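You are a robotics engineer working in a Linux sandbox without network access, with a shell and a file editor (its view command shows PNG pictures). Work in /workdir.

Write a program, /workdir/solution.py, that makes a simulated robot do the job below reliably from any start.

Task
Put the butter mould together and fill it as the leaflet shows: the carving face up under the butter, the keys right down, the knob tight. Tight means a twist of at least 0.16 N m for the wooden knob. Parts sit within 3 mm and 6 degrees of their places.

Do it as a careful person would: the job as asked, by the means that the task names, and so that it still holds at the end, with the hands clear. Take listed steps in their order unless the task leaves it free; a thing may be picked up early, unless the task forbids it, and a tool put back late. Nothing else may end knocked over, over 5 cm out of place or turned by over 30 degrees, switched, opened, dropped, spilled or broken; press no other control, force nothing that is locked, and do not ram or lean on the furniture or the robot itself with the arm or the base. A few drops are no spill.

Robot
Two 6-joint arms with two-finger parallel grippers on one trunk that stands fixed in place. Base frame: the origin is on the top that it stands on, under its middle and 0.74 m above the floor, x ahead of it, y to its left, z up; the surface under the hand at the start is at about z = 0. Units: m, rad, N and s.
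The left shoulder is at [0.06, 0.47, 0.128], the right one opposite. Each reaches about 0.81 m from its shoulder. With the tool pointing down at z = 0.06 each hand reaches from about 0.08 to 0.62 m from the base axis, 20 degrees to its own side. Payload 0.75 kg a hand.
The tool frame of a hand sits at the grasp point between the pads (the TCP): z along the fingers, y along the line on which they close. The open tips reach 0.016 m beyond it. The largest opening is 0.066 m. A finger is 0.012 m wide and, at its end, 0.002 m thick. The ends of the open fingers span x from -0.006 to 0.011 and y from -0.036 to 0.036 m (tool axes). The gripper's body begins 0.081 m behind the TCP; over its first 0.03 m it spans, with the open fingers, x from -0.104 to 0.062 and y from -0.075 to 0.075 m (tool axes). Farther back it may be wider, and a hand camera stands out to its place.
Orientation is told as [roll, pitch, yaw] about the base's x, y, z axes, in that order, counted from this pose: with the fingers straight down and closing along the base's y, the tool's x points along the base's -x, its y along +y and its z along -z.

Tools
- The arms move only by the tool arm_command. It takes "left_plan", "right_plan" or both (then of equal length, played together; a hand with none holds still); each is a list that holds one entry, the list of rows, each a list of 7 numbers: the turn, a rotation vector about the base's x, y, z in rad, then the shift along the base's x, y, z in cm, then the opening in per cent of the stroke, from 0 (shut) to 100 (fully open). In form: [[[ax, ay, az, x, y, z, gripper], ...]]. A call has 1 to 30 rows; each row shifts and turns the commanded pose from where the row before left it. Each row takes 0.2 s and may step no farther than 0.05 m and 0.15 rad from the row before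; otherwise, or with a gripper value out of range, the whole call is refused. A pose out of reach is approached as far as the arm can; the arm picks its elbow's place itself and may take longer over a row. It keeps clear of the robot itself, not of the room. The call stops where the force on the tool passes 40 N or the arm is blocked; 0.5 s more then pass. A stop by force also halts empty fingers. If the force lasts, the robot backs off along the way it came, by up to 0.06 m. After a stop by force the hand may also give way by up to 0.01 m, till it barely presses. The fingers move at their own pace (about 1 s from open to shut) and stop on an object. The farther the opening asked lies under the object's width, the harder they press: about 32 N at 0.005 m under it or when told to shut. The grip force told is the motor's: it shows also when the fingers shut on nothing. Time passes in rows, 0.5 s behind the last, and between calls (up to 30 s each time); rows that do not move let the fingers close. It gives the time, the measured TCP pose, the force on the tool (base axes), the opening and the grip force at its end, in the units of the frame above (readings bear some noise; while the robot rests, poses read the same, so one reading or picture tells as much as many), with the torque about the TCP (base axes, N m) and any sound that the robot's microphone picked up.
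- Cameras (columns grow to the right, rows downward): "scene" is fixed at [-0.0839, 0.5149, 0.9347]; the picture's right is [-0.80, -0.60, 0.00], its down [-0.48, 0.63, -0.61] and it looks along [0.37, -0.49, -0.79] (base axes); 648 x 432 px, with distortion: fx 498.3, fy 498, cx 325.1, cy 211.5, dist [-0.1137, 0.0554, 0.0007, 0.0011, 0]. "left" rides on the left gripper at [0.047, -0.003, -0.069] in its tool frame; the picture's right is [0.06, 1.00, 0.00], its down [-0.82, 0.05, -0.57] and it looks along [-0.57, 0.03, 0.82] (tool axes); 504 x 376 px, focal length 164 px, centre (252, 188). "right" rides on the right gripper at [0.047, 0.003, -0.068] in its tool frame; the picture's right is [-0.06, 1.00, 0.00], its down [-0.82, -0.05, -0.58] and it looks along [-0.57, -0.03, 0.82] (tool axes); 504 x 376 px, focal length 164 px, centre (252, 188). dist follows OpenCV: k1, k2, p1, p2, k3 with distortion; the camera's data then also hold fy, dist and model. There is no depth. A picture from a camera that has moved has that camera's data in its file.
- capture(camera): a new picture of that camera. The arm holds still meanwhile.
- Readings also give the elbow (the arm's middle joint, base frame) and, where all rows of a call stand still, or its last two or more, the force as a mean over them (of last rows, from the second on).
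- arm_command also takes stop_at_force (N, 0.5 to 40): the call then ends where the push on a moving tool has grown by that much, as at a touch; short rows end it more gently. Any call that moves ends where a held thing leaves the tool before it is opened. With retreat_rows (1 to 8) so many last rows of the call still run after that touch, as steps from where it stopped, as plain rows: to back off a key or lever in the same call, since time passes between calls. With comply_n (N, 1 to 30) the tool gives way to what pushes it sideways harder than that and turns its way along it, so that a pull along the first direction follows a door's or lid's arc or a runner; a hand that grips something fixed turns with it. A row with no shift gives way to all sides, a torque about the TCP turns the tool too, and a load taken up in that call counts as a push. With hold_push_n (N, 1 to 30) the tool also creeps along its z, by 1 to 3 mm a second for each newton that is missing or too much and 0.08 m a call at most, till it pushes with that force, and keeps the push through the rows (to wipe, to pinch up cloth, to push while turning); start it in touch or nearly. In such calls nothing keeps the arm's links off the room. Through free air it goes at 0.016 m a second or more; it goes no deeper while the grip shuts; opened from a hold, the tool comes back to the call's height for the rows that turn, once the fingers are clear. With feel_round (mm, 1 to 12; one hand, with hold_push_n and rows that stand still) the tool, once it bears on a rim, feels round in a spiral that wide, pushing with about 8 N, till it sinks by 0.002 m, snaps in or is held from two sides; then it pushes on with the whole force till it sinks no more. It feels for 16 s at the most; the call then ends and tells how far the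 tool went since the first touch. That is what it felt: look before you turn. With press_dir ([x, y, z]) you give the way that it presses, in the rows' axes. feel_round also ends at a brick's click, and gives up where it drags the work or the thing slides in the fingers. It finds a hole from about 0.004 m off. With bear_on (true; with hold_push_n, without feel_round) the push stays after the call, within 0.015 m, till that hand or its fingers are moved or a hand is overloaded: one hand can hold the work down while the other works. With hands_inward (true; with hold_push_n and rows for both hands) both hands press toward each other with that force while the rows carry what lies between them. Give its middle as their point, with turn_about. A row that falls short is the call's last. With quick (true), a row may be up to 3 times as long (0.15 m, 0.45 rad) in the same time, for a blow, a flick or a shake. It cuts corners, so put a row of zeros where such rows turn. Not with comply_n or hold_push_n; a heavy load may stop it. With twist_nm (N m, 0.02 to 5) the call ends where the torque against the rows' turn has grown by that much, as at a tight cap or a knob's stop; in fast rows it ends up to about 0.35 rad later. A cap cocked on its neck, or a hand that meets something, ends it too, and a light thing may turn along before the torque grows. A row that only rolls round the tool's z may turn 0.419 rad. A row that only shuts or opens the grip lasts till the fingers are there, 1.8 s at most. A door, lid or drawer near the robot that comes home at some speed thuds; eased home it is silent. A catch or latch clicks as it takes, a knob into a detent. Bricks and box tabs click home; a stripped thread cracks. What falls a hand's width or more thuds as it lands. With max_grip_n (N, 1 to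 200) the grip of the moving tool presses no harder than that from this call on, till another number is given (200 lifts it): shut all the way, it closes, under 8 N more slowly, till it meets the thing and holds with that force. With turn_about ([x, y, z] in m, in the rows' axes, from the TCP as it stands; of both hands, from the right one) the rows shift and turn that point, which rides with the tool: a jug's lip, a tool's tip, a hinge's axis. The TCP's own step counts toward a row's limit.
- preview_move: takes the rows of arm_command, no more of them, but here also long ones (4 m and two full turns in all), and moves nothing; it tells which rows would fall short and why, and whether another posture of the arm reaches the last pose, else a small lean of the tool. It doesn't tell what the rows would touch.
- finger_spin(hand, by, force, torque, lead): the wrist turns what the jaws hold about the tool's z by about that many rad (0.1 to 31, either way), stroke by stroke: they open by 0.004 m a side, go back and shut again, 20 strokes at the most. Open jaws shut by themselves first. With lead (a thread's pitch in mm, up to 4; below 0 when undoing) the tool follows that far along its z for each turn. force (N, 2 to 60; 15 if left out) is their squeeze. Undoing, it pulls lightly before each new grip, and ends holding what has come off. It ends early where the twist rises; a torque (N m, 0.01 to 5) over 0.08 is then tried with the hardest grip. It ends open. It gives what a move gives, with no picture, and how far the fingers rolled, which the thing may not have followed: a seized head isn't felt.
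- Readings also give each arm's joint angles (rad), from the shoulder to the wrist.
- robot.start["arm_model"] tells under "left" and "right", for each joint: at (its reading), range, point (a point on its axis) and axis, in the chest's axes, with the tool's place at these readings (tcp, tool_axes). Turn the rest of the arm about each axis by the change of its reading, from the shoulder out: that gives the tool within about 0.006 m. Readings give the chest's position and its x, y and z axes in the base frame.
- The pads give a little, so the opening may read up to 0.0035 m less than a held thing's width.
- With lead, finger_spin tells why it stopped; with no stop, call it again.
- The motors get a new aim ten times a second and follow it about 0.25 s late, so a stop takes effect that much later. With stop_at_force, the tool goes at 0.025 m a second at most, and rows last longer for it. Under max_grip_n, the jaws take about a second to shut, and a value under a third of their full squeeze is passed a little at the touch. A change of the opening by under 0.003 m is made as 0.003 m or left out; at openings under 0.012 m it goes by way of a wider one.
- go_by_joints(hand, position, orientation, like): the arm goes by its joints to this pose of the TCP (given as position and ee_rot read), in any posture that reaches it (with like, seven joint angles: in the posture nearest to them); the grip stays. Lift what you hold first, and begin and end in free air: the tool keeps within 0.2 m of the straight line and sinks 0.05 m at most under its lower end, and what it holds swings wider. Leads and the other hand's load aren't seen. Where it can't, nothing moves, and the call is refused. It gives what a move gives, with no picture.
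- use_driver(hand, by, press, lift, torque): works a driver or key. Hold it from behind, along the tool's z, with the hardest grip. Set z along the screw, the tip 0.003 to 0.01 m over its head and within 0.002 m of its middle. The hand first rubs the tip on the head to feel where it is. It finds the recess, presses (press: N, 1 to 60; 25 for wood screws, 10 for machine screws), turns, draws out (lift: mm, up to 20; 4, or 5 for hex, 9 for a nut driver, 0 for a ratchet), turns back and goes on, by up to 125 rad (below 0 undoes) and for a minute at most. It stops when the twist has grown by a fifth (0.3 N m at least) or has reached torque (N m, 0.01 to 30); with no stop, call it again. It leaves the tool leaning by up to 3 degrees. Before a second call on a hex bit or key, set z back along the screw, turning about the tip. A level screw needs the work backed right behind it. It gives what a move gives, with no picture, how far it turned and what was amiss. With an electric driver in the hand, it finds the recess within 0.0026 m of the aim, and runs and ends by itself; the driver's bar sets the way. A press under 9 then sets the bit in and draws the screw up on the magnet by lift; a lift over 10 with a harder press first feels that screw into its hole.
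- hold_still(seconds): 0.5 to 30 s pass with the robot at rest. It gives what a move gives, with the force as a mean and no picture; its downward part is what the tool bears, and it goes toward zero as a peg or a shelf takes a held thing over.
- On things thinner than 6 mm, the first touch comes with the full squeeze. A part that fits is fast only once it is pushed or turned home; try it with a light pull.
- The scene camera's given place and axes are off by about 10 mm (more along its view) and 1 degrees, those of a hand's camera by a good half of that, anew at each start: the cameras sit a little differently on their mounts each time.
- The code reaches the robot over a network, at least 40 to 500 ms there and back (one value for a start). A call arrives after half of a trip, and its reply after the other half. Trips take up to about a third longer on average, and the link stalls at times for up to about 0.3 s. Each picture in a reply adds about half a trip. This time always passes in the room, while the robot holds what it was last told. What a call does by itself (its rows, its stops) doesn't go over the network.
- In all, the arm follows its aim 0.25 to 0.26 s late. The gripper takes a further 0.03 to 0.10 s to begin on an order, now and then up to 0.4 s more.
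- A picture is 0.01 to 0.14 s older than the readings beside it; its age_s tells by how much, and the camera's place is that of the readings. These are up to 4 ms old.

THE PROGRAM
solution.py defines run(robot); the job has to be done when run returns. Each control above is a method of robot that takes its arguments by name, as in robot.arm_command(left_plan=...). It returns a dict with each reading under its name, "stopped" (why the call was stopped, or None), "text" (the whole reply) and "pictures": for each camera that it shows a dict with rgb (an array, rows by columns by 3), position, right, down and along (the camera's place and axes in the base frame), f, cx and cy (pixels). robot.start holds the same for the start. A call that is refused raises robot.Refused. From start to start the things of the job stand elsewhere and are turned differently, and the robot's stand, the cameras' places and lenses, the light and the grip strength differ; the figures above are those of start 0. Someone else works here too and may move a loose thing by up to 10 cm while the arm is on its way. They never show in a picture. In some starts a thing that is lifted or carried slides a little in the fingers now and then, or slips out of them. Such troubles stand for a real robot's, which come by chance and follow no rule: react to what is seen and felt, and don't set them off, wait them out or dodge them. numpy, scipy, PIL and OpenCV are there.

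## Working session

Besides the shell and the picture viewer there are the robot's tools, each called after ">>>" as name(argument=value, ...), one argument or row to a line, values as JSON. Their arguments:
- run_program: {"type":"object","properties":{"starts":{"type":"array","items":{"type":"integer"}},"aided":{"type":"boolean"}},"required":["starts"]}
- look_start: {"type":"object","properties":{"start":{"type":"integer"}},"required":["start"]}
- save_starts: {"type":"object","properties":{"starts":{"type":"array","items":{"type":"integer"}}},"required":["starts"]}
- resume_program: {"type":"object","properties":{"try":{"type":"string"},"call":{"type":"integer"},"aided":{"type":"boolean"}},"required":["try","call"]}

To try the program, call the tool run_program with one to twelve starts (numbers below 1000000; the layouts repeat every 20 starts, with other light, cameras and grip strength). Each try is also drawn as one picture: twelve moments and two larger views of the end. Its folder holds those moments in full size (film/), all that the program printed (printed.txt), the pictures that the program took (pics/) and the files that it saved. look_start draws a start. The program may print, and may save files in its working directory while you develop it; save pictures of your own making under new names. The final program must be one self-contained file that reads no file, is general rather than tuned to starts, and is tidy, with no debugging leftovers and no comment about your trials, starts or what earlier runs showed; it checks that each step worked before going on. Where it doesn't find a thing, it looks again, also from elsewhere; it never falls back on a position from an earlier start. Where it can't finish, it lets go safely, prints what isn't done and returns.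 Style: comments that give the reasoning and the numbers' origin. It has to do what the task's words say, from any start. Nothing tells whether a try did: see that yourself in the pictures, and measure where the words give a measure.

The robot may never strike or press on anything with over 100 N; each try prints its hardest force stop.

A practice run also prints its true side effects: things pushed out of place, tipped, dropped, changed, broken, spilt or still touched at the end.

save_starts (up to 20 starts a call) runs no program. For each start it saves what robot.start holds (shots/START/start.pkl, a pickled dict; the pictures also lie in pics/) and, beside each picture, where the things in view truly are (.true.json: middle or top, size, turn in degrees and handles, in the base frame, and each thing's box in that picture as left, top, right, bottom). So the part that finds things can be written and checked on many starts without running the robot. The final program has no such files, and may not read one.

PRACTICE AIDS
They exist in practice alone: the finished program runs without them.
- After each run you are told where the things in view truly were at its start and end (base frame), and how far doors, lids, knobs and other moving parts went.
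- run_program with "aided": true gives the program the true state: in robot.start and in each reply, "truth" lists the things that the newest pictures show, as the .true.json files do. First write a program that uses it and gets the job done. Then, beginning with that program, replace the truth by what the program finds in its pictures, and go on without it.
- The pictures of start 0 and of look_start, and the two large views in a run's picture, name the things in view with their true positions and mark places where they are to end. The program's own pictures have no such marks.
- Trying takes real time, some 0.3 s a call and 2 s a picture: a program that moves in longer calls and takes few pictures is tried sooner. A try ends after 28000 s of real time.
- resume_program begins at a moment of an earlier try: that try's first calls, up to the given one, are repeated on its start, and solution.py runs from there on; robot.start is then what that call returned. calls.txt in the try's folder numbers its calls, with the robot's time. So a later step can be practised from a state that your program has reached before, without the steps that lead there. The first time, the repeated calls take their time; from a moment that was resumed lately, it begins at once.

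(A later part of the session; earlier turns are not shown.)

```bash
cd /workdir; ls dev; mkdir -p old/dev_055 && cp dev/g_*.py old/dev_055/; cat dev/g_bench.py
```

```text
base0.py
bk.py
bk2.py
bs.py
bu.pkl
bu.py
bu2.py
bu3.py
bu4.py
build.py
c1.py
c2.py
ed.py
ef.py
ef2.py
ev.py
fm.py
fm1.py
fm2.py
fm2_0.pkl
fm2_1.pkl
fm2_l0.pkl
fm2_l1.pkl
fm3.py
fm4.py
fm5.py
fm6.py
fm7.py
g_bench.py
g_geom.py
g_hand.py
g_job.py
g_models.py
g_shape.py
g_vision.py
hb.py
holdset.py
hs.py
hv.py
kb.py
kc.py
kc2.py
kc3.py
kc4.py
kf.py
kf2.py
kn.py
ky.py
lay.py
lg.py
lib.py
lk.py
mounts.pkl
mounts2.pkl
ms.py
pp.py
pr.py
replay.py
rp.py
sb.py
sb2.py
sb3.py
sheet.py
show.py
st.py
st2.py
t1.py
t10.py
t11.py
t12.py
t13.py
t14.py
t15.py
t16.py
t17.py
t18.py
t19.py
t2.py
t20.py
t21.py
t22.py
t23.py
t24.py
t25.py
t26.py
t27.py
t28.py
t29.py
t3.py
t30.py
t31.py
t4.py
t5.py
t6.py
t7.py
t8.py
t9.py
th.py
th2.py
variants.txt
viewT.pkl
x_dev.py
x_drag.py
x_drop.py
x_exp.py
x_flat.py
x_id.py
x_id2.py
x_knob.py
x_move.py
x_sink.py
x_spin.py
x_survey.py


# ---------------------------------------------------------------- where everything is

STANDING = spread([4, 4, 0.01], [0.01, 0.01, 3])  # a thing that stands flat at a known height
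LYING = spread([5, 5, 3], [1.5, 1.5, 5])  # a loose thing, which may also rest on a tray's edge
# How far the parts of the mould may be from their seats.
SEATED = spread([0.5, 0.5, 0.2], [1, 0.7, 1])
PLAY = {BUTTER: spread([2.5, 2, 0.3], [0.3, 0.3, 2]), PRESSER: spread([0.6, 0.6, 0.5], [0.5, 0.5, 1]),
        KNOB: spread([1, 1, 2], [0.3, 0.3, 0.01])}
MATCH = 0.5  # right fits have a support of 0.6 to 0.9, wrong ones under 0.4
SLENDER = KEY, SIDE_BOARD  # they stand safely only in their holders
TRAY_TOP, PLINTH_TOP = 10 * MM, 22 * MM
# From these places a hand sees the plinth (the first two) and all of its own tray: how far ahead of
# the plinth and to the hand's own side of it, how high, and the tool's yaw and lean toward the middle.
OUTLOOKS = [(-0.02, 0.09, 0.21, 0, 20), (0, 0.10, 0.19, -90, 10), (0.025, 0.28, 0.19, -90, 0),
            (-0.065, 0.25, 0.20, 0, 0), (0.055, 0.23, 0.19, 0, 5), (0, 0.19, 0.19, 90, 10),
            (0.065, 0.42, 0.19, 0, 0), (0.025, 0.46, 0.19, -90, 0), (-0.065, 0.44, 0.20, 0, 0)]
MIDDLE = np.array([0.33, 0, 0])  # of the space that both arms reach


def place(x, y, z, yaw=0.0):
    """A pose in the plinth's frame: mm from the middle of its top."""
    return pose(np.array([x, y, z]) * MM + PLINTH_TOP * Z, yaw=yaw)


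def leaning(shape, lean, heading=0):
    """The pose in which a part rests on the level z = 0 if it is tipped about its x (degrees)."""
    T = pose(R=rot(Z * heading * DEG) @ rot(X * lean * DEG)) @ pose(-shape.centre * [0, 1, 1])
    return shifted(T, -apply(T, shape.corners)[:, 2].min() * Z)


def lean_of(body):
    return np.arctan2(*body.T[2, 1:3]) / DEG


def rests(shape):
    """The ways in which a loose part may rest: on a tray, the table or the plinth, an end board also flat."""
    leans = (0, -90, 90) if shape is END_BOARD else [0]
    return [pose(z * Z) @ leaning(shape, lean) for lean in leans for z in (TRAY_TOP, 0, PLINTH_TOP)]


# A knob that has toppled rests on its head, or on its neck and shoulder, where it leans 67 degrees.
TOPPLED = [leaning(KNOB, 180), *(leaning(KNOB, 67, heading) for heading in range(0, 360, 20))]


def accord(views, bodies, hiding):
    """Like support, but where little is to be seen, nothing speaks against the bodies."""
    sure = matches(views, bodies, hiding)
    return float((sure.sum() + 0.7 * 20) / (len(sure) + 20))


class Bench:
    """The things on the table, and the hands whose cameras keep track of them."""

    def __init__(self, robot):
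        self.left, self.right = self.hands = Hand(robot, "left"), Hand(robot, "right")
        self.hand = self.left  # the one at work
        self.bodies, self.lost = [], []  # the things whose places are known, and the others
        self.surveys, self.mapped = 0, False
        self.astray = False  # whether the mould has been missed in its place

    def add(self, shape, T, name):
        self.bodies.append(Body(shape, T, name))
        return self.bodies[-1]

    def lose(self, body):
        body.ride(None)
        body.seat = None
        self.bodies.remove(body)
        self.lost.append(body)

    def regain(self, body, T):
        body.T = T
        self.lost.remove(body)
        self.bodies.append(body)

    def others(self, *bodies):
        return [b for b in self.bodies if b not in bodies]

    def seated(self, *shapes):
        return [b for b in self.bodies if b.seat is not None and (b.shape in shapes or not shapes)]

    def loose(self, shape):
        return [b for b in self.bodies if b.seat is None and b.shape is shape]

    def on_plinth(self, body):
        return inv(self.plinth.T) @ body.T

    # ------------------------------------------------------------ getting about

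    @property
    def ceiling(self):
        """How high things swing over the table: 25 mm above all that stands there."""
        tops = [b.corners[:, 2].max() for b in self.bodies if b.carrier not in self.hands]
        return max(tops + [0.085]) + 0.025

    def park(self, hand):
        if not hand.parked:
            self.hand = hand
            hand.travel(pose([0.26, hand.sign * 0.47, 0.22], DOWN), self.ceiling)
            hand.parked = True

    def use(self, hand):
        """One arm works at a time, while the other waits out of its way."""
        self.park(self.right if hand is self.left else self.left)
        self.hand = hand

    def lookout(self):
        """The hand to look with: an empty one, if possible the one at work."""
        return max(self.hands, key=lambda h: (not h.load, h is self.hand))

    def overlook(self, hand, point, distance, yaw=0.0, sink=False):
        """Points the hand down at the point, leaning no more than its reach needs. Tells if it can.

        Unless told to sink, it stays as high as things swing.
        """
        axis = np.cross(unit((point - hand.chain.point[0]) * [1, 1, 0]), Z)
        obstacles = [self.leaflet, TRUNK, *self.bodies * sink]
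        for lean in range(0, 50, 5):
            R = rot(axis * lean * DEG) @ rot(Z * yaw) @ DOWN
            T = pose(point - distance * R[:, 2], R)
            q = hand.solve(T)
            if q is not None and q[2] > 0.7 and self.room(hand, T, STROKE, obstacles) > 0.01:
                self.use(hand)
                hand.opening = hand.opening if hand.load else STROKE
                hand.travel(T, self.ceiling, sink)
                return True
        return False

    def look_round(self, hand, point, distance, unsure=(), sink=False):
        """Views of the point from three sides."""
        return [self.look(hand, unsure) for yaw in (0, -90, 90)
                if self.overlook(hand, point, distance, yaw * DEG, sink)]

    def empty_hands(self, point):
        """The hands that hold nothing, the one nearer to the point first."""
        return sorted((h for h in self.hands if not h.load), key=lambda h: norm(point - h.chain.point[0]))

    @staticmethod
    def room(hand, T, opening, bodies):
        """How far the gripper at T stays from the table and these bodies."""
        gripper = [*hand.fingers(T, opening), Body(PALM, T)]
        return min(min(a.corners[:, 2].min(), *[clearance(a, b) for b in bodies]) for a in gripper)

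    def glance(self, hand, centre, outlook):
        ahead, aside, height, yaw, lean = outlook
        R = rot(X * -hand.sign * lean * DEG) @ rot(Z * hand.sign * yaw * DEG) @ DOWN
        self.use(hand)
        hand.opening = STROKE
        hand.travel(pose([centre[0] + ahead, centre[1] + hand.sign * aside, height], R), self.ceiling)
        return hand.capture()

    # ------------------------------------------------------------ mapping the table

    def register(self, hand, view, unsure=(), start=None):
        """Finds the view's true pose from the things that it shows, and lets the hand learn from it."""
        known = self.others(*unsure, hand.load)
        expected = hand.expect(view)[1]
        told, sigma = view.T, np.sqrt(np.diag(expected))
        reach = min(3 + 2.5 * view.f * (sigma[3:].max() + sigma[:3].max() / 0.2), 24)
        if start is None:
            guesses = scatter(told, expected, 5 * (reach > 12))
            view.score, doubt = best_fit(view, expected, [view], known, reach, unsure, guesses)
        else:
            doubt = fit([view], known, {view: expected}, 4, unsure, {view: start})[view]
            view.score = support([view], known, unsure)
        if view.score < MATCH:
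            view.T = told
            return False
        hand.learn(view, doubt)
        return True

    def find(self, shape, views, centre, radius, yaws, doubt=LYING):
        """The best match for a shape that runs into no known thing: its support and its pose."""
        def rate(T, reach=5):
            body = Body(shape, T)
            fit(views, [body], {body: doubt}, reach, self.bodies)
            room = min(body.corners[:, 2].min(), *[clearance(body, other) for other in (*self.bodies, self.leaflet)])
            return (room > -4 * MM) * support(views, [body], self.bodies), body.T

        best = 0.0, pose(centre)
        for rest in rests(shape) if shape in NAMES else [pose()]:
            poses = likely_poses(shape, views, centre, radius, rest, yaws, 3, self.bodies)
            toppled = [rate(poses[0] @ T, 10) for T in TOPPLED if shape is KNOB]
            best = max(best, *map(rate, poses), *toppled, key=first)
            if best[0] > 0.7:
                break
        return best

    def locate(self, body, views, centre, radius):
        """Takes a lost part back among the known things if these views show it."""
        views = [v for v in views if v.score >= MATCH]
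        if views:
            yaws = [0.0] if body.shape is KNOB else np.arange(-90, 90, 4) * DEG
            body.score, T = self.find(body.shape, views, centre, radius, yaws)
            if body.shape in SLENDER:  # it may be in its holder, which does not count as a free place
                probe = Body(body.shape, body.source)
                score = best_fit(probe, STANDING, views, [probe], 4, self.bodies)[0]
                body.score, T = max((body.score, T), (score, probe.T), key=first)
            if body.score >= MATCH:
                self.regain(body, T)
        return body in self.bodies

    def spot_plinth(self, hand, view):
        """First fixes, made while the camera may lean 6 degrees more than told; the best comes first.

        Each has its support, the plinth's pose, the view, and the view's pose in the plinth's frame.
        """
        expected = hand.expect(view)[1]
        told, fixes, yaws = view.T, [], np.arange(-15, 16, 3) * DEG
        for roll, pitch in np.ndindex(3, 3):
            view.T = tipped = nudged(told, np.array([0, 0, 0, roll - 1, pitch - 1, 0]) * 4 * DEG)
            body = Body(PLINTH, likely_poses(PLINTH, [view], MIDDLE, 0.2, pose(), yaws, 1)[0])
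            view.T = told
            fit([view], [body], {view: expected, body: STANDING * 10 ** 2}, 12, guess={view: tipped})
            seen_from = inv(body.T) @ view.T
            if all(norm(gap(seen_from, other[3])[:3]) > 3 * MM for other in fixes):
                fixes.append((support([view], [body], few=60), body.T, view, seen_from))
        return sorted(fixes, key=lambda fix: -fix[0])

    def calibrate(self, hand, views, fixes):
        """Lets the hand learn from the fix that suits all views best: one may take a tray for the plinth."""
        before, tries = (hand.errors, hand.doubt), []
        for _, _, spotted_in, seen_from in fixes:
            hand.errors, hand.doubt = before[0], before[1].copy()
            self.register(hand, spotted_in, start=self.plinth.T @ seen_from)
            for view in views:
                self.register(hand, view)
            tries.append((support(views, self.bodies), hand.errors, hand.doubt))
        hand.errors, hand.doubt = max(tries, key=first)[1:]

    def survey(self):
        """Finds the plinth roughly, then has each hand look over its half of the table."""
        self.bodies, self.lost = [], []
        aside = [0, 0.03, -0.03][self.surveys % 3] * (X + Y)  # a new survey looks from elsewhere
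        self.surveys += 1
        for hand in self.hands:
            hand.forget()
            hand.sync()
            self.park(hand)
        for scout, outlook in itertools.product(self.hands, OUTLOOKS[:3]):
            score, T = self.spot_plinth(scout, self.glance(scout, MIDDLE + aside, outlook))[0][:2]
            if score > 0.57:
                break
        else:
            raise Trouble("the plinth was not found")
        self.map_table({hand: [self.glance(hand, T[:3, 3] + aside / 2, outlook) for outlook in OUTLOOKS]
                        for hand in sorted(self.hands, key=lambda h: h is not scout)})

    def map_table(self, views):
        fixes = {}
        for hand in self.hands:
            hand.find_mount(views[hand])
            for view in views[hand]:
                hand.mask(view)
            fixes[hand] = [fix for view in views[hand][:3] for fix in self.spot_plinth(hand, view)[:2]]
        first_doubt = {hand: hand.doubt.copy() for hand in self.hands}
        best = max(fixes[self.left] + fixes[self.right], key=first)
        self.plinth = self.add(PLINTH, best[1], "plinth")
        self.leaflet = Body(LEAFLET, self.plinth.T @ pose(0.2 * X), "leaflet")
        for hand in self.hands:
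            self.calibrate(hand, views[hand][:5], fixes[hand])
        trays = {}
        for hand, shape in zip(self.hands, (MOULD_TRAY, BUTTER_TRAY)):
            good = [v for v in views[hand][:5] if self.register(hand, v)]
            yaws = yaw_of(self.plinth.T) + np.arange(-10, 11) * DEG
            score, T = self.find(shape, good, apply(self.plinth.T, hand.sign * 0.3 * Y), 0.1, yaws, STANDING)
            if score < 0.4:
                raise Trouble(f"the {hand.side} tray was not found")
            trays[hand] = self.add(shape, T, "tray")
        for hand, shape, spots in ((self.left, SIDE_BOARD, RAILS), (self.right, KEY, HOLDERS)):
            for spot in spots:
                self.add(shape, trays[hand].T @ pose(np.r_[spot, 10] * MM), NAMES[shape])
        self.adjust(views)
        for hand, shapes in zip(self.hands, ((END_BOARD, END_BOARD, BLOCK), (BUTTER, PRESSER, KNOB))):
            for shape in shapes:
                self.lost.append(Body(shape, trays[hand].T, NAMES[shape]))
                self.locate(self.lost[-1], views[hand], trays[hand].T[:3, 3], 0.26)
            # The same pictures serve again, so what they have taught must not count twice.
            hand.doubt = first_doubt[hand]
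        good = self.adjust(views)
        if len(good) < len(OUTLOOKS) * 1.5:
            raise Trouble("the pictures of the table do not agree")
        for body in self.bodies:
            body.score = support(good, [body], self.others(body))
            body.source = body.T if body.shape in SLENDER else None
        fit(good, [self.leaflet], {self.leaflet: spread([10, 20, 0.01], [0.01, 0.01, 2])}, 16, self.bodies)
        self.mapped = True

    def adjust(self, views):
        """Fits all views and things together, and returns the views that match."""
        good = [view for hand in self.hands for view in views[hand] if self.register(hand, view)]
        free = {**{v: spread(1, 0.3) for v in good}, **{b: STANDING for b in self.others(self.plinth)}}
        fit(good, self.bodies, free, 4)
        return good

    def search(self, body, seat):
        """Looks for a lost part: round the place where it last was, in its seat, then all over the table."""
        last = body.T[:3, 3] * [1, 1, 0]
        hands = self.empty_hands(last)
        if self.locate(body, self.look_round(hands[0], last, 0.18), last, 0.13):
            return
        if norm((self.plinth.T @ seat - body.T)[:2, 3]) < 0.1 and self.has_dropped_in(hands[0], body, seat):
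            return
        for hand in hands:
            views = [self.glance(hand, self.plinth.T[:3, 3], outlook) for outlook in OUTLOOKS]
            for view in views:
                self.register(hand, view)
            if self.locate(body, views, apply(self.plinth.T, hand.sign * 0.27 * Y), 0.3):
                return
        raise Trouble(f"the {body.name} was not found")

    def search_mould(self):
        """Looks for the plinth, with all that is on it, round the place where it last was."""
        mould, last = [self.plinth, *self.seated()], self.plinth.T
        views = self.look_round(self.lookout(), last[:3, 3], 0.18, mould)
        yaws = yaw_of(last) + np.arange(-45, 46, 3) * DEG
        guesses = likely_poses(PLINTH, views, last[:3, 3], 0.13, pose(), yaws, 4)
        self.astray = False
        if best_fit(self.plinth, STANDING * 10 ** 2, views, mould, 6, self.others(*mould), guesses)[0] < MATCH:
            self.plinth.T = last
            raise Trouble("the mould was not found")

    def has_dropped_in(self, hand, body, seat):
        """Takes a lost part back if it is clearly seen in its seat, or next to that."""
        views = self.inspect(hand, (0, -90, 90))
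        body.ride(self.plinth)
        self.regain(body, self.plinth.T @ seat)
        body.seat = seat
        fit(views, [body], {body: PLAY.get(body.shape, SEATED)}, 4, self.others(body))
        with contextlib.suppress(Trouble):
            self.confirm(views, body)
        if body in self.bodies and support(views, [body], self.others(body)) < 0.55:
            self.lose(body)
        return body in self.bodies

    # ------------------------------------------------------------ keeping track

    def look(self, hand, unsure=()):
        """Takes a picture and updates the poses of the hand and its load; the unsure bodies may have moved."""
        view = hand.capture()
        hand.mask(view, hand.load)
        self.register(hand, view, unsure)
        hand.trust(view)
        if hand.load:
            self.check_hold(hand, view)
            hand.mask(view, hand.load)
        return view

    def check_hold(self, hand, view):
        """Finds how the load lies in the fingers. A picture tells little along its line of sight, so the
        load is given only the freedom that it has: it shifts as it is taken, slides down as it is
        carried, and pivots about the fingertips at a touch.
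        """
        load, mould = hand.load, self.seated()
        held, tips = load.T, apply(hand.T, TIP)
        axes = np.c_[held[:3, 0], np.cross(Z, held[:3, 0]), Z]
        hand.mask(view)
        behind, sure = evidence([view], [self.plinth, *mould], self.others(load, self.plinth, *mould))

        def judge(*scene):
            """The load cannot hide a clear edge of the mould, nor lie beside the fingers."""
            own, hidden = matches(*scene), np.maximum(2 * sure[load.hides(view.T[:3, 3], behind)] - 1, 0)
            return (own.sum() - hidden.sum()) / (len(own) + 10) - (load.depth(tips[None])[0] < -2 * MM)

        def attempt(shift, turn, slides=(), pivots=()):
            turns = [axes[:, 0] * angle for angle in pivots]
            if load.shape is KNOB:  # its outline is the same however it leans
                turn, turns = 0.01, []
            elif load.shape is PRESSER:  # it may also turn about its round boss
                turn, turns = [*turn[:2], 2], turns + [Z * angle for angle in (-10, -5, 5, 10)]
            guesses = [shifted(held, -z * MM * Z) for z in slides]
            guesses += [pose(tips, rot(t * DEG)) @ pose(-tips) @ held for t in turns]
            load.T, doubt = held, spread(shift, turn, axes, tips - held[:3, 3])
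            return best_fit(load, doubt, [view], [load], 6, mould, guesses, judge)[0], load.T

        before = judge([view], [load], mould)
        if load.grounded:
            score, T = attempt([0.4, 0.7, 0.01], [0.01, 0.01, 0.7])
        elif load.fresh:
            score, T = attempt([0.4, 1, 2], [2, 0.5, 0.5], (4, 8))
        elif min(clearance(load, body) for body in (self.plinth, *mould)) < 3 * MM:
            score, T = attempt([0.1, 0.15, 2], [2, 0.15, 0.15], [-4], (-8, -4, 4, 8))
        else:
            score, T = attempt([0.1, 0.15, 3], [0.3, 0.15, 0.15], (4, 8))
        if score < min(load.score - 0.12, 0.55) and not load.grounded:
            wide = attempt([0.1, 2, 4], [5, 0.15, 0.15], (-4, 12, 16), range(-36, 37, 8))
            if wide[0] > score + 0.15:
                score, T = wide
        # What the picture shows poorly would wander if every fit were taken; a true shift gains over 0.03 a mm.
        jump = np.linalg.norm(apply(T, load.shape.corners) - apply(held, load.shape.corners), axis=1).max() / MM
        margin = 0.02 if load.fresh else np.clip(0.027 * jump, 0.02, 0.25)
        load.score, load.T = (score, T) if score > before + margin else (before, held)
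        load.fresh = False

    def check_loose(self, hand, body, doubt):
        """Looks at a part that lies loose, and gives it up for lost if it is not as it was."""
        view, others = self.look(hand, [body]), self.others(body)
        usual, body.score = body.score, best_fit(body, doubt, [view], [body], 6, others)[0]
        if body.score < min(0.65 * usual, 0.55):
            self.lose(body)
            raise Trouble(f"the {body.name} is not where it was")

    def watch(self, hand):
        """A look at the mould. Its parts have some play, and a push may have slid all of it."""
        parts = self.seated()
        view = self.look(hand)
        mould = [self.plinth, *(b for b in parts if b.shape in (END_BOARD, SIDE_BOARD))]
        rest = self.others(*mould, hand.load)
        before, score = self.plinth.T, accord([view], mould, rest)
        if score < MATCH:
            doubt = STANDING * 2 ** 2
            if best_fit(self.plinth, doubt, [view], mould, 8, rest, scatter(before, doubt, 12))[0] < score + 0.1:
                self.plinth.T = before
        last = {b: b.T for b in parts}
        for body in parts:
            body.local = body.seat
        free = {view: spread(0.7, 0.2), self.plinth: spread([1, 1, 0.01], [0.01, 0.01, 0.3]),
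                **{b: PLAY.get(b.shape, SEATED) for b in parts}}
        fit([view], self.others(hand.load), free, 4, guess=last)
        hand.trust(view)
        view.ride(self.plinth)  # so that it still suits the mould after later fits
        self.plinth.score = accord([view], mould, rest)
        # A push slides it by a few mm; a longer way must be seen clearly.
        if self.plinth.score < (0.35 if norm((self.plinth.T - before)[:3, 3]) < 6 * MM else 0.65):
            self.astray = True
            raise Trouble("the mould is not as it was")
        return view

    def inspect(self, hand, yaws=(0,)):
        """Looks at the mould from above; at a yaw of 0 its length lies across the picture."""
        above = (self.plinth.T @ place(-5, 0, 80))[:3, 3]
        return [self.watch(hand) for yaw in yaws if self.overlook(hand, above, 0.06, yaw * DEG)]

    def confirm(self, views, body):
        """Checks that a part is in its seat: if it looks doubtful, whether another pose suits better."""
        others, home = self.others(body), self.plinth.T @ body.seat
        body.score = accord(views, [body], others)
        if body.score > 0.65:
            return
        probe, mould = Body(body.shape, body.T), [b for b in self.seated() if b is not body]
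        overlap = {b: min(clearance(body, b), 0) - 2 * MM for b in others}

        def tally(*_):
            """Counts for the whole mould, since the part hides some of it. A third of all points match by chance."""
            if any(clearance(probe, b) < overlap[b] for b in others):
                return -np.inf
            return (matches(views, [probe, *mould], self.others(body, *mould)) - 0.5).sum()

        seated, count = tally(), len(matches(views, [body], others))
        doubt = spread([4, 4, 6], [12, 4, 4], home[:3, :3], home[:3, :3] @ body.shape.centre)
        guesses = [shifted(T, 8 * MM * Z) for T in scatter(home, doubt, 16)]
        gain = best_fit(probe, doubt, views, [probe], 6, others, guesses, tally)[0] - seated
        off = norm(apply(probe.T, body.shape.centre) - apply(home, body.shape.centre))
        score = support(views, [probe], others)
        if gain > 0.1 * count + 6 and off > 3.5 * MM and score >= MATCH:
            body.T, body.seat, body.score = probe.T, None, score
            raise Trouble(f"the {body.name} is not in its seat")
        if body.score < 0.4:
            self.lose(body)
            raise Trouble(f"the {body.name} is not to be seen in the mould")
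```

```bash
cd /workdir; cat dev/g_job.py | head -420
```

```text
# ---------------------------------------------------------------- handling the parts

class Grasp:
    """How a part is taken, across its x: the width there and the fingertips' height on it (mm).

    low is that height for a tool that comes from the foot's side of a lying part. view gives a cost for
    the camera's pose in the part's frame, care one for each mm by which the hand has under 8 mm of room.
    along lists places along the part's y, turns the turns (degrees) after which the part looks the same.
    """

    def __init__(self, width, height, opening, view=None, along=(0,), turns=(0, 180),
                 low=None, care=0.33, force=200, tip=TIP):
        self.width, self.height, self.low, self.opening = np.array([width, height, low or height, opening]) * MM
        self.view, self.along, self.turns, self.care, self.force, self.tip = view, along, turns, care, force, tip

    def pose(self, flip, tilt, along=0):
        R = rot(X * tilt * DEG) @ rot(Z * flip * np.pi / 2) @ DOWN
        return pose(Y * along * MM + Z * (self.height if abs(tilt) < 75 else self.low) - R @ self.tip, R)


def from_aside(camera):
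    """From 55 mm to one side, the camera sees past a part to its foot."""
    return max(55 - abs(camera[1, 3]) / MM, 0) / 10


def with_an_end(camera):
    """Only an end shows where a side board is along its length; the picture spans 49 degrees up and down."""
    ends = apply(inv(camera), np.array([[0, -90, 62], [0, 90, 62]]) * MM)
    return max(np.arctan2(-ends[:, 1], ends[:, 2]).max() / DEG - 43, 0)


def leaning_back(camera):
    """Leaning back by 10 degrees, the camera clears the end boards even if the block pivots in the fingers."""
    return max(np.arcsin(-camera[2, 2]) / DEG - 45, 0) / 4


GRASPS = {END_BOARD: Grasp(56, 56, 66, from_aside, low=14),  # above or below the tenons
          BLOCK: Grasp(54.6, 4, 66, leaning_back, along=(-10, 10)),  # the camera then ends beyond an end board
          # A side board pivots as it slides on, and stalls if a finger then meets an end board.
          SIDE_BOARD: Grasp(12, 45, 30, with_an_end, along=(-30, -20, -10, 10, 20, 30), care=1.5),
          KEY: Grasp(19, 59, 36, from_aside, turns=[0]),
          BUTTER: Grasp(52, 26, 66, from_aside, force=5.5),  # it dents from about 7 N on
          PRESSER: Grasp(22, 20, 40, from_aside),
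          KNOB: Grasp(36, 22, 52, turns=range(0, 360, 30), tip=TIP * Z)}
TILTS, STEEP = range(-45, 46, 5), range(-55, 56, 5)  # of the tool against the part's z
STANDOFF = 0.06
AWKWARD = 8  # a plan's cost; the usual ones are under 5
ORIGIN = np.zeros(3)


def back(T, distance):
    """The tool's pose T, drawn back along the fingers."""
    return T @ pose(-distance * Z)


def lifted(T, height):
    return shifted(T, height * MM * Z)


class Worker(Bench):
    """Takes parts and leads them into their places. Its goals are poses in the plinth's frame.

    The arm is soft, about 1.2 N for each mm by which it is held back, and the plinth slides at 3 to 4 N.
    Its force readings are far coarser than that, so a touch is told by how far the arm lags.
    """

    def __init__(self, robot):
        super().__init__(robot)
        self.trim = ORIGIN  # makes up for the way the arm misses its aim at present
        self.reviewed, self.views = True, []  # whether the mould has been checked, and in which views

    @property
    def held(self):
        return self.on_plinth(self.hand.load)

    # ------------------------------------------------------------ choosing a grasp

    def strain(self, hand, poses, opening, body):
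        """A cost for going through these poses of the tool: infinite if one is out of reach or not clear."""
        cost, q = 0.0, None
        for T in poses:
            q = hand.solve(T, q)
            if q is None or min(q[2], q[4]) < 0.25:
                return np.inf
            # A nearly straight elbow makes the arm imprecise, and the wrist should keep off its stops.
            spare = (hand.chain.range[:, 1] - np.abs(q))[[3, 5]].min()
            cost = max(cost, 20 * (0.75 - q[2]), 10 * (0.3 - spare))
        room = min(self.room(hand, T, opening, [*self.others(body), self.leaflet, TRUNK]) for T in poses)
        return cost + max(8 - room / MM, 0) * GRASPS[body.shape].care if room > 0 else np.inf

    def best_route(self, hand, body, G, routes):
        """The cost of the route that is easiest with the grasp G, and that route."""
        def cost(route):
            poses = [self.plinth.T @ T @ G for T in route]
            return self.strain(hand, [*poses, back(poses[-1], 0.03)], GRASPS[body.shape].width + 8 * MM, body)
        return min(((cost(route), route) for route in routes), key=first)

    def plan(self, hand, body, routes, tilts):
        """The best (cost, turn of the part's own axes, grasp) for taking it along one of the routes."""
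        grasp, best, options = GRASPS[body.shape], (np.inf, None, None), []
        for flip, tilt, along in itertools.product((-1, 1), tilts, grasp.along):
            G = grasp.pose(flip, tilt, along)
            sight = grasp.view(G @ hand.mount) if grasp.view else 0
            options.append((((tilt - np.mean(tilts)) / 30) ** 2 + abs(along) / 30 + sight, G))

        def taking(T):
            return self.strain(hand, [T, back(T, STANDOFF), lifted(T, 40)], grasp.opening, body)

        for cost, G in sorted(options, key=first):
            if cost < best[0]:
                here, turn = min((taking(body.T @ pose(yaw=t * DEG) @ G), t * DEG) for t in grasp.turns)
                if cost + here < best[0]:
                    best = min(best, (cost + here + self.best_route(hand, body, G, routes)[0], turn, G), key=first)
        return best

    def choose(self, shape, routes, hands, tilts):
        """The best plan for a part of this shape, with its hand and part. The first hand is preferred."""
        for hand in self.hands:
            if hand.load and hand.load.shape is shape:
                cost = self.best_route(hand, hand.load, hand.grasp, routes)[0]
                return cost if hand in hands else np.inf, 0.0, hand.grasp, hand, hand.load
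        # One that lies on the mould is in the way, so it comes first.
        loose = [b for b in self.loose(shape) if b.carrier] or self.loose(shape)
        best = np.inf, None, None, None, None
        for hand in hands:
            if not hand.load and best[0] > AWKWARD:
                best = min(best, *[(*self.plan(hand, b, routes, tilts), hand, b) for b in loose], key=first)
        return best

    # ------------------------------------------------------------ taking

    def fetch(self, shape, routes, hands, tilts=TILTS, limits=(AWKWARD, 2 * AWKWARD)):
        """Has one of the hands take a part of this shape, unless it holds one. Returns the best route.

        While that costs more than the next of the limits, the part is first brought to a better place.
        """
        cost, turn, G, hand, body = self.choose(shape, routes, hands, tilts)
        if limits and cost > limits[0] and self.relocate(shape):
            return self.fetch(shape, routes, hands, tilts, limits[1:])
        if hand is None:
            self.put_back()
            for body in self.loose(shape):  # it may not be where it seemed to be
                self.lose(body)
            raise Trouble(f"there is no way to take the {NAMES[shape]}")
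        if not hand.load:
            body.T = body.T @ pose(yaw=turn)
            self.pick(hand, body, G)
        self.use(hand)
        return self.best_route(hand, body, hand.grasp, routes)[1]

    def relocate(self, shape, lean=0, tilts=STEEP):
        """Sets a part down on the free table, at this lean. Tells whether it could.

        Where there is no room for a hand that is tilted for that, the part is moved as it lies.
        """
        now = lean_of(self.loose(shape)[0])
        for lean, tilts in ((lean, tilts), (now, np.arange(-40, 41, 20) - now)):
            ways = self.ways_to_table(shape, lean)
            if ways and self.choose(shape, ways, self.hands, tilts)[0] < np.inf:
                self.set_down(self.fetch(shape, ways, self.hands, tilts, limits=())[-1])
                return True
        return False

    def ways_to_table(self, shape, lean=0):
        """Routes to the table in front of the plinth, which both hands reach with ease."""
        if shape in SLENDER:
            return []
        spots = [place(x, y, -22) @ leaning(shape, lean, heading)
                 for x in (-135, -165) for y in (0, -40, 40) for heading in range(0, 360, 45)]
        standing = [b for b in self.bodies if b.carrier not in self.hands and [b] != self.loose(shape)]
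        # A lying part is stood up from its top's side, where the hand has most room if that is the left.
        return [[lifted(T, 40), T] for T in spots if T[1, 2] > norm(T[:2, 2]) - 0.35
                and all(clearance(Body(shape, self.plinth.T @ T), b) > 10 * MM for b in standing)]

    def pick(self, hand, body, G):
        grasp = GRASPS[body.shape]
        self.use(hand)
        hand.opening = grasp.opening
        hand.sync()
        hand.travel(back(body.T @ G, STANDOFF), self.ceiling)
        self.check_loose(hand, body, spread([2, 2, 0.7], [0.5, 0.5, 2]))
        hand.move(back(body.T @ G, 0.025))
        self.check_loose(hand, body, spread([1, 1, 0.5], [0.3, 0.3, 1]))
        hand.move(body.T @ G, pace=0.005)
        if norm(gap(hand.T, body.T @ G)[:3]) > 7 * MM:
            raise Trouble(f"the fingers do not get round the {body.name}")
        body.source, body.planned = body.T if body.source is None else body.source, G
        hand.take(body, grasp.force)
        # The pads give, so the opening reads up to 3.5 mm less than the width.
        if not -4.5 * MM < hand.width - grasp.width < 2.5 * MM:
            self.lose(hand.hand_off())
            raise Trouble(f"the fingers have not closed well on the {body.name}")
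        body.score = 0.75
        self.lift()
        if body.shape is KEY:  # it shows better against the tray than against its dark holder
            hand.travel(shifted(hand.T, 0.04 * self.plinth.T[:3, 0]), self.ceiling, sink=False)
        self.look(hand)

    def lift(self):
        """Takes the load out of whatever it stands in."""
        hand, (x, y, z) = self.hand, (self.held - place(0, 0, 0))[:3, 3] / MM
        self.trim, hand.load.grounded, hand.load.fresh = ORIGIN, False, True
        if hand.load.shape is SIDE_BOARD and abs(x) < 75 and abs(y) < 30 and z < 28:
            self.bring(shifted(self.held, (np.sign(x) * 80 - x) * MM * X))  # off the tenons
        if hand.load.shape is END_BOARD and abs(x) < 10 and abs(abs(y) - SLOT_Y) < 5 and z < 0:
            self.bring(place(x, y, z + 1, yaw_of(self.held)))  # leaning, it would wedge in its slot
        if hand.load.corners[:, 2].min() < self.ceiling:
            hand.shift(35 * MM * Z, pace=0.006)

    # ------------------------------------------------------------ leading in

    def bring(self, *poses, pace=0.004, point=ORIGIN):
        """Moves the load through these poses. Returns by how many mm its point falls short of the last."""
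        self.hand.move(*[self.plinth.T @ shifted(T, self.trim) @ self.hand.grasp for T in poses], pace=pace)
        return (apply(poses[-1], point) - apply(self.held, point)) / MM

    def allow_for(self, miss):
        """Trims later aims by a part of a miss, since not all of it comes again."""
        self.trim = np.clip(self.trim + 0.6 * miss, -4 * MM, 4 * MM)

    def hover(self, where):
        """Carries the load over and comes down to the pose where(), checking on the way."""
        hand, self.trim = self.hand, ORIGIN
        hand.travel(self.plinth.T @ lifted(where(), 20) @ hand.grasp, self.ceiling, sink=False)
        self.watch(hand)
        for height in (20, 0):
            if (self.held - where())[2, 3] / MM > height * 1.7:
                self.bring(lifted(where(), height), pace=0.006)
                self.watch(hand)

    def feed(self, at, way, depths, point=ORIGIN, give=3.0):
        """Leads the load along way to at(depth), depth by depth, till it lags by give (mm) or rides up."""
        for depth in depths:
            miss = self.bring(at(depth), pace=0.0025, point=point)
            if miss @ way > give or miss[2] < -give - 1:
                break

    def enter(self, at, way, across, point=ORIGIN, needed=2.0, proof=None):
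        """Pecks at an opening till the load's point is seen to be so many mm in, or else till proof() says so.

        at(depth) gives the load's pose that deep in the opening, which it enters along way. Openings
        leave 0.5 to 1 mm to each side, and arm and pictures are each good to about 0.5 mm. So the steps
        of the run-up trim the aim, and later pecks try beside it, along the axes in across.
        """
        spots = sorted(itertools.product(range(-3, 4), repeat=len(across)), key=norm)[:13]
        for spot in [spots[0], *spots]:
            aside = 0.9 * MM * np.dot(spot, across)
            self.bring(shifted(at(-7), aside))
            for depth in (-4.5, -2):
                miss = self.bring(shifted(at(depth), aside), pace=0.0025, point=point)
                if self.hand.load.grounded:  # it is aimed too low on purpose, and friction holds it back
                    miss[2] = min(miss[2] + 2, 0)
                else:
                    miss -= (miss @ way) * way
                self.allow_for(miss * MM)
            self.feed(lambda d: shifted(at(d), aside), way, np.arange(0.5, needed + 4, 1.75), point)
            self.watch(self.hand)
            if proof() if proof else (apply(self.held, point) - apply(at(0), point)) @ way > needed * MM:
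                self.trim = self.trim + aside
                return
            # Straight back first: moving aside while it touches would make it pivot.
            self.hand.shift(self.plinth.T[:3, :3] @ way * -6 * MM, pace=0.004)
        raise Trouble(f"the {self.hand.load.name} does not go in")

    def settle(self, T, press, slack):
        """Lowers the load to T and aims press mm farther. It must get to within slack mm, and drops the rest."""
        height = (self.held - T)[2, 3] / MM
        depths = np.linspace(-height, press, int(abs(height + press) / 4) + 2)[1:]
        self.feed(lambda depth: lifted(T, -depth), -Z, depths, give=max(press + 2, 4))
        self.watch(self.hand)
        if (self.held - T)[2, 3] > slack * MM:
            raise Trouble(f"the {self.hand.load.name} does not go right down")

    # ------------------------------------------------------------ letting go

    def release(self, seat, play=10 * MM):
        hand = self.hand
        hand.relax()
        body = hand.hand_off(self.plinth)
        body.seat = body.local = seat
        hand.grip(hand.width + play)
        hand.back_off()
        self.review([self.watch(hand)], body)

    def movable(self, body):
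        """Whether a seated part could be knocked out of its place, since the next part does not hold it yet."""
        lock = {END_BOARD: SIDE_BOARD, BLOCK: SIDE_BOARD, SIDE_BOARD: KEY, PRESSER: KNOB}.get(body.shape)
        return lock is not None and all(clearance(body, other) > 3 * MM for other in self.seated(lock))

    def review(self, views=(), newest=None):
        """Checks the newest part of the mould and the movable ones, from more sides if one looks doubtful."""
        hand = self.lookout()
        views = [*views, *self.inspect(hand)]
        parts = [b for b in self.seated() if b is newest or self.movable(b)]
        doubtful = [b for b in parts if accord(views, [b], self.others(b)) < MATCH]
        if doubtful:
            views += self.inspect(hand, (-90, 90))
        for body in parts:
            if body is newest or body in doubtful:
                self.confirm(views, body)
        self.reviewed, self.views = True, views

    def set_down(self, T):
        """Stands the load at T, off the mould."""
        hand = self.hand
        self.hover(lambda: lifted(T, 8))
        self.feed(lambda depth: lifted(T, -depth), -Z, (-4, 0, 3))
        self.look(hand)
        hand.relax()
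        body = hand.hand_off()
        hand.grip(GRASPS[body.shape].opening)
        hand.back_off(0.045)
        self.check_loose(hand, body, spread([1, 1, 0.5], [0.3, 0.3, 1]))

    def put_back(self):
        """Returns whatever the hands hold to where it was taken from, or else to the free table."""
        for hand in sorted(self.hands, key=lambda h: h is not self.hand):
            if body := hand.load:
                self.use(hand)
                source = inv(self.plinth.T) @ body.source
                choices = [[[lifted(source, 40), source]], self.ways_to_table(body.shape),
                           self.ways_to_table(body.shape, lean_of(body))]
                ways = [self.best_route(hand, body, hand.grasp, routes) for routes in choices if routes]
                self.set_down(min(ways, key=lambda way: way[0] == np.inf)[1][-1])

    def recover(self):
        """Gets the hand clear after a step has failed, and finds out whether it still has its load."""
        hand, self.reviewed = self.hand, not self.seated()
        if hand.load:
            try:
                hand.grip(0)
            except Trouble:
                self.lose(hand.hand_off())
        if hand.load:
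            self.lift()
            # A part may have shifted in the fingers in a way that the pictures do not make out.
            hand.load.failures += 1
            if (hand.load.score < 0.4 or hand.load.failures % 2 == 0) and hand.load.shape not in SLENDER:
                self.put_back()
        else:
            hand.grip(max(hand.width + 10 * MM, hand.opening))
            if apply(hand.T, TIP)[2] < self.ceiling:
                hand.back_off()
        hand.sync()


# ---------------------------------------------------------------- the leaflet's steps

PITCH = 1.25  # mm, of the stud's thread: the knob sinks 1.05 mm in a stroke of 5.3 rad
TURN = 5.2  # a stroke, with the last joint's zero in its middle; that joint's stops are at 3.05
UPRIGHT = GRASPS[KNOB].pose(1, 0)
RIM = 62  # mm, the mould's height above the plinth


class Job(Worker):
    def __init__(self, robot):
        super().__init__(robot)
        self.steps = [*[(END_BOARD, place(0, end * SLOT_Y, -8), self.set_end_board) for end in (-1, 1)],
                      (BLOCK, place(0, 0, 0), self.lay_block),
                      *[(SIDE_BOARD, place(side * 34, 0, 0), self.slide_side_board) for side in (1, -1)],
                      *[(KEY, place(side * 49.5, end * SLOT_Y, 8, np.arccos(side)), self.drive_key)
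                        for end in (1, -1) for side in (1, -1)],
                      (BUTTER, place(0, 0, 12), self.put_butter),
                      (PRESSER, place(0, 0, 50), self.lay_presser),
                      (KNOB, place(0, 0, 82), self.screw_knob)]
        self.stud = None  # the knob's pose at the foot of the stud, turned as when a stroke begins

    def due(self):
        return [step for step in self.steps if all(body.seat is not step[1] for body in self.bodies)]

    def advance(self):
        """Does the next thing that is due. Tells whether there was one."""
        if not self.mapped:
            self.survey()
        elif self.astray:
            self.search_mould()
        elif self.lost and self.lookout().load:
            self.put_back()
        elif self.lost:
            body = self.lost[0]
            seat = next(seat for shape, seat, _ in self.due() if shape is body.shape)
            self.search(body, lifted(seat, 7) if body.shape is KNOB else seat)  # a knob drops as far as the thread
        elif not self.reviewed:
            self.review()
        elif self.due():
            _, seat, step = self.due()[0]
            step(seat)
        else:
            return False
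        return True

    def set_end_board(self, seat):
        self.fetch(END_BOARD, [[lifted(seat, 25), seat]], self.hands)
        self.hover(lambda: lifted(seat, 17))
        self.enter(lambda depth: lifted(seat, 8 - depth), -Z, [X, Y])
        self.settle(seat, 3, 3)
        self.release(seat)

    def lay_block(self, seat):
        """Tilted, the block has 6 mm to spare between the end boards; most goes to the end that passes a rim."""
        def tilted(angle, height, toward_low_end=0):
            middle = place(0, -np.sign(angle) * toward_low_end, height + 49.4 * abs(np.sin(angle * DEG)) + 6)
            return middle @ pose(R=rot(X * angle * DEG)) @ pose(-6 * MM * Z)

        routes = [[tilted(a, 68, -3), tilted(a, 26, 1), tilted(a, 4, 0.7), tilted(a / 2, 3), seat] for a in (-27, 27)]
        route = self.fetch(BLOCK, routes, self.hands)
        self.hover(lambda: route[0])
        for here, T in zip(route, route[1:4]):
            self.allow_for((here - self.held)[:3, 3] * [1, 1, 0])
            if norm(self.bring(T, pace=0.005)) > 5:
                raise Trouble("the carved block does not pass between the end boards")
            self.watch(self.hand)
        self.bring(lifted(seat, 2.5))
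        self.settle(seat, 1, 6)
        self.release(seat)

    def slide_side_board(self, seat):
        """Led in askew, the board takes one tenon first; that end board then yields as it seeks the other.
```

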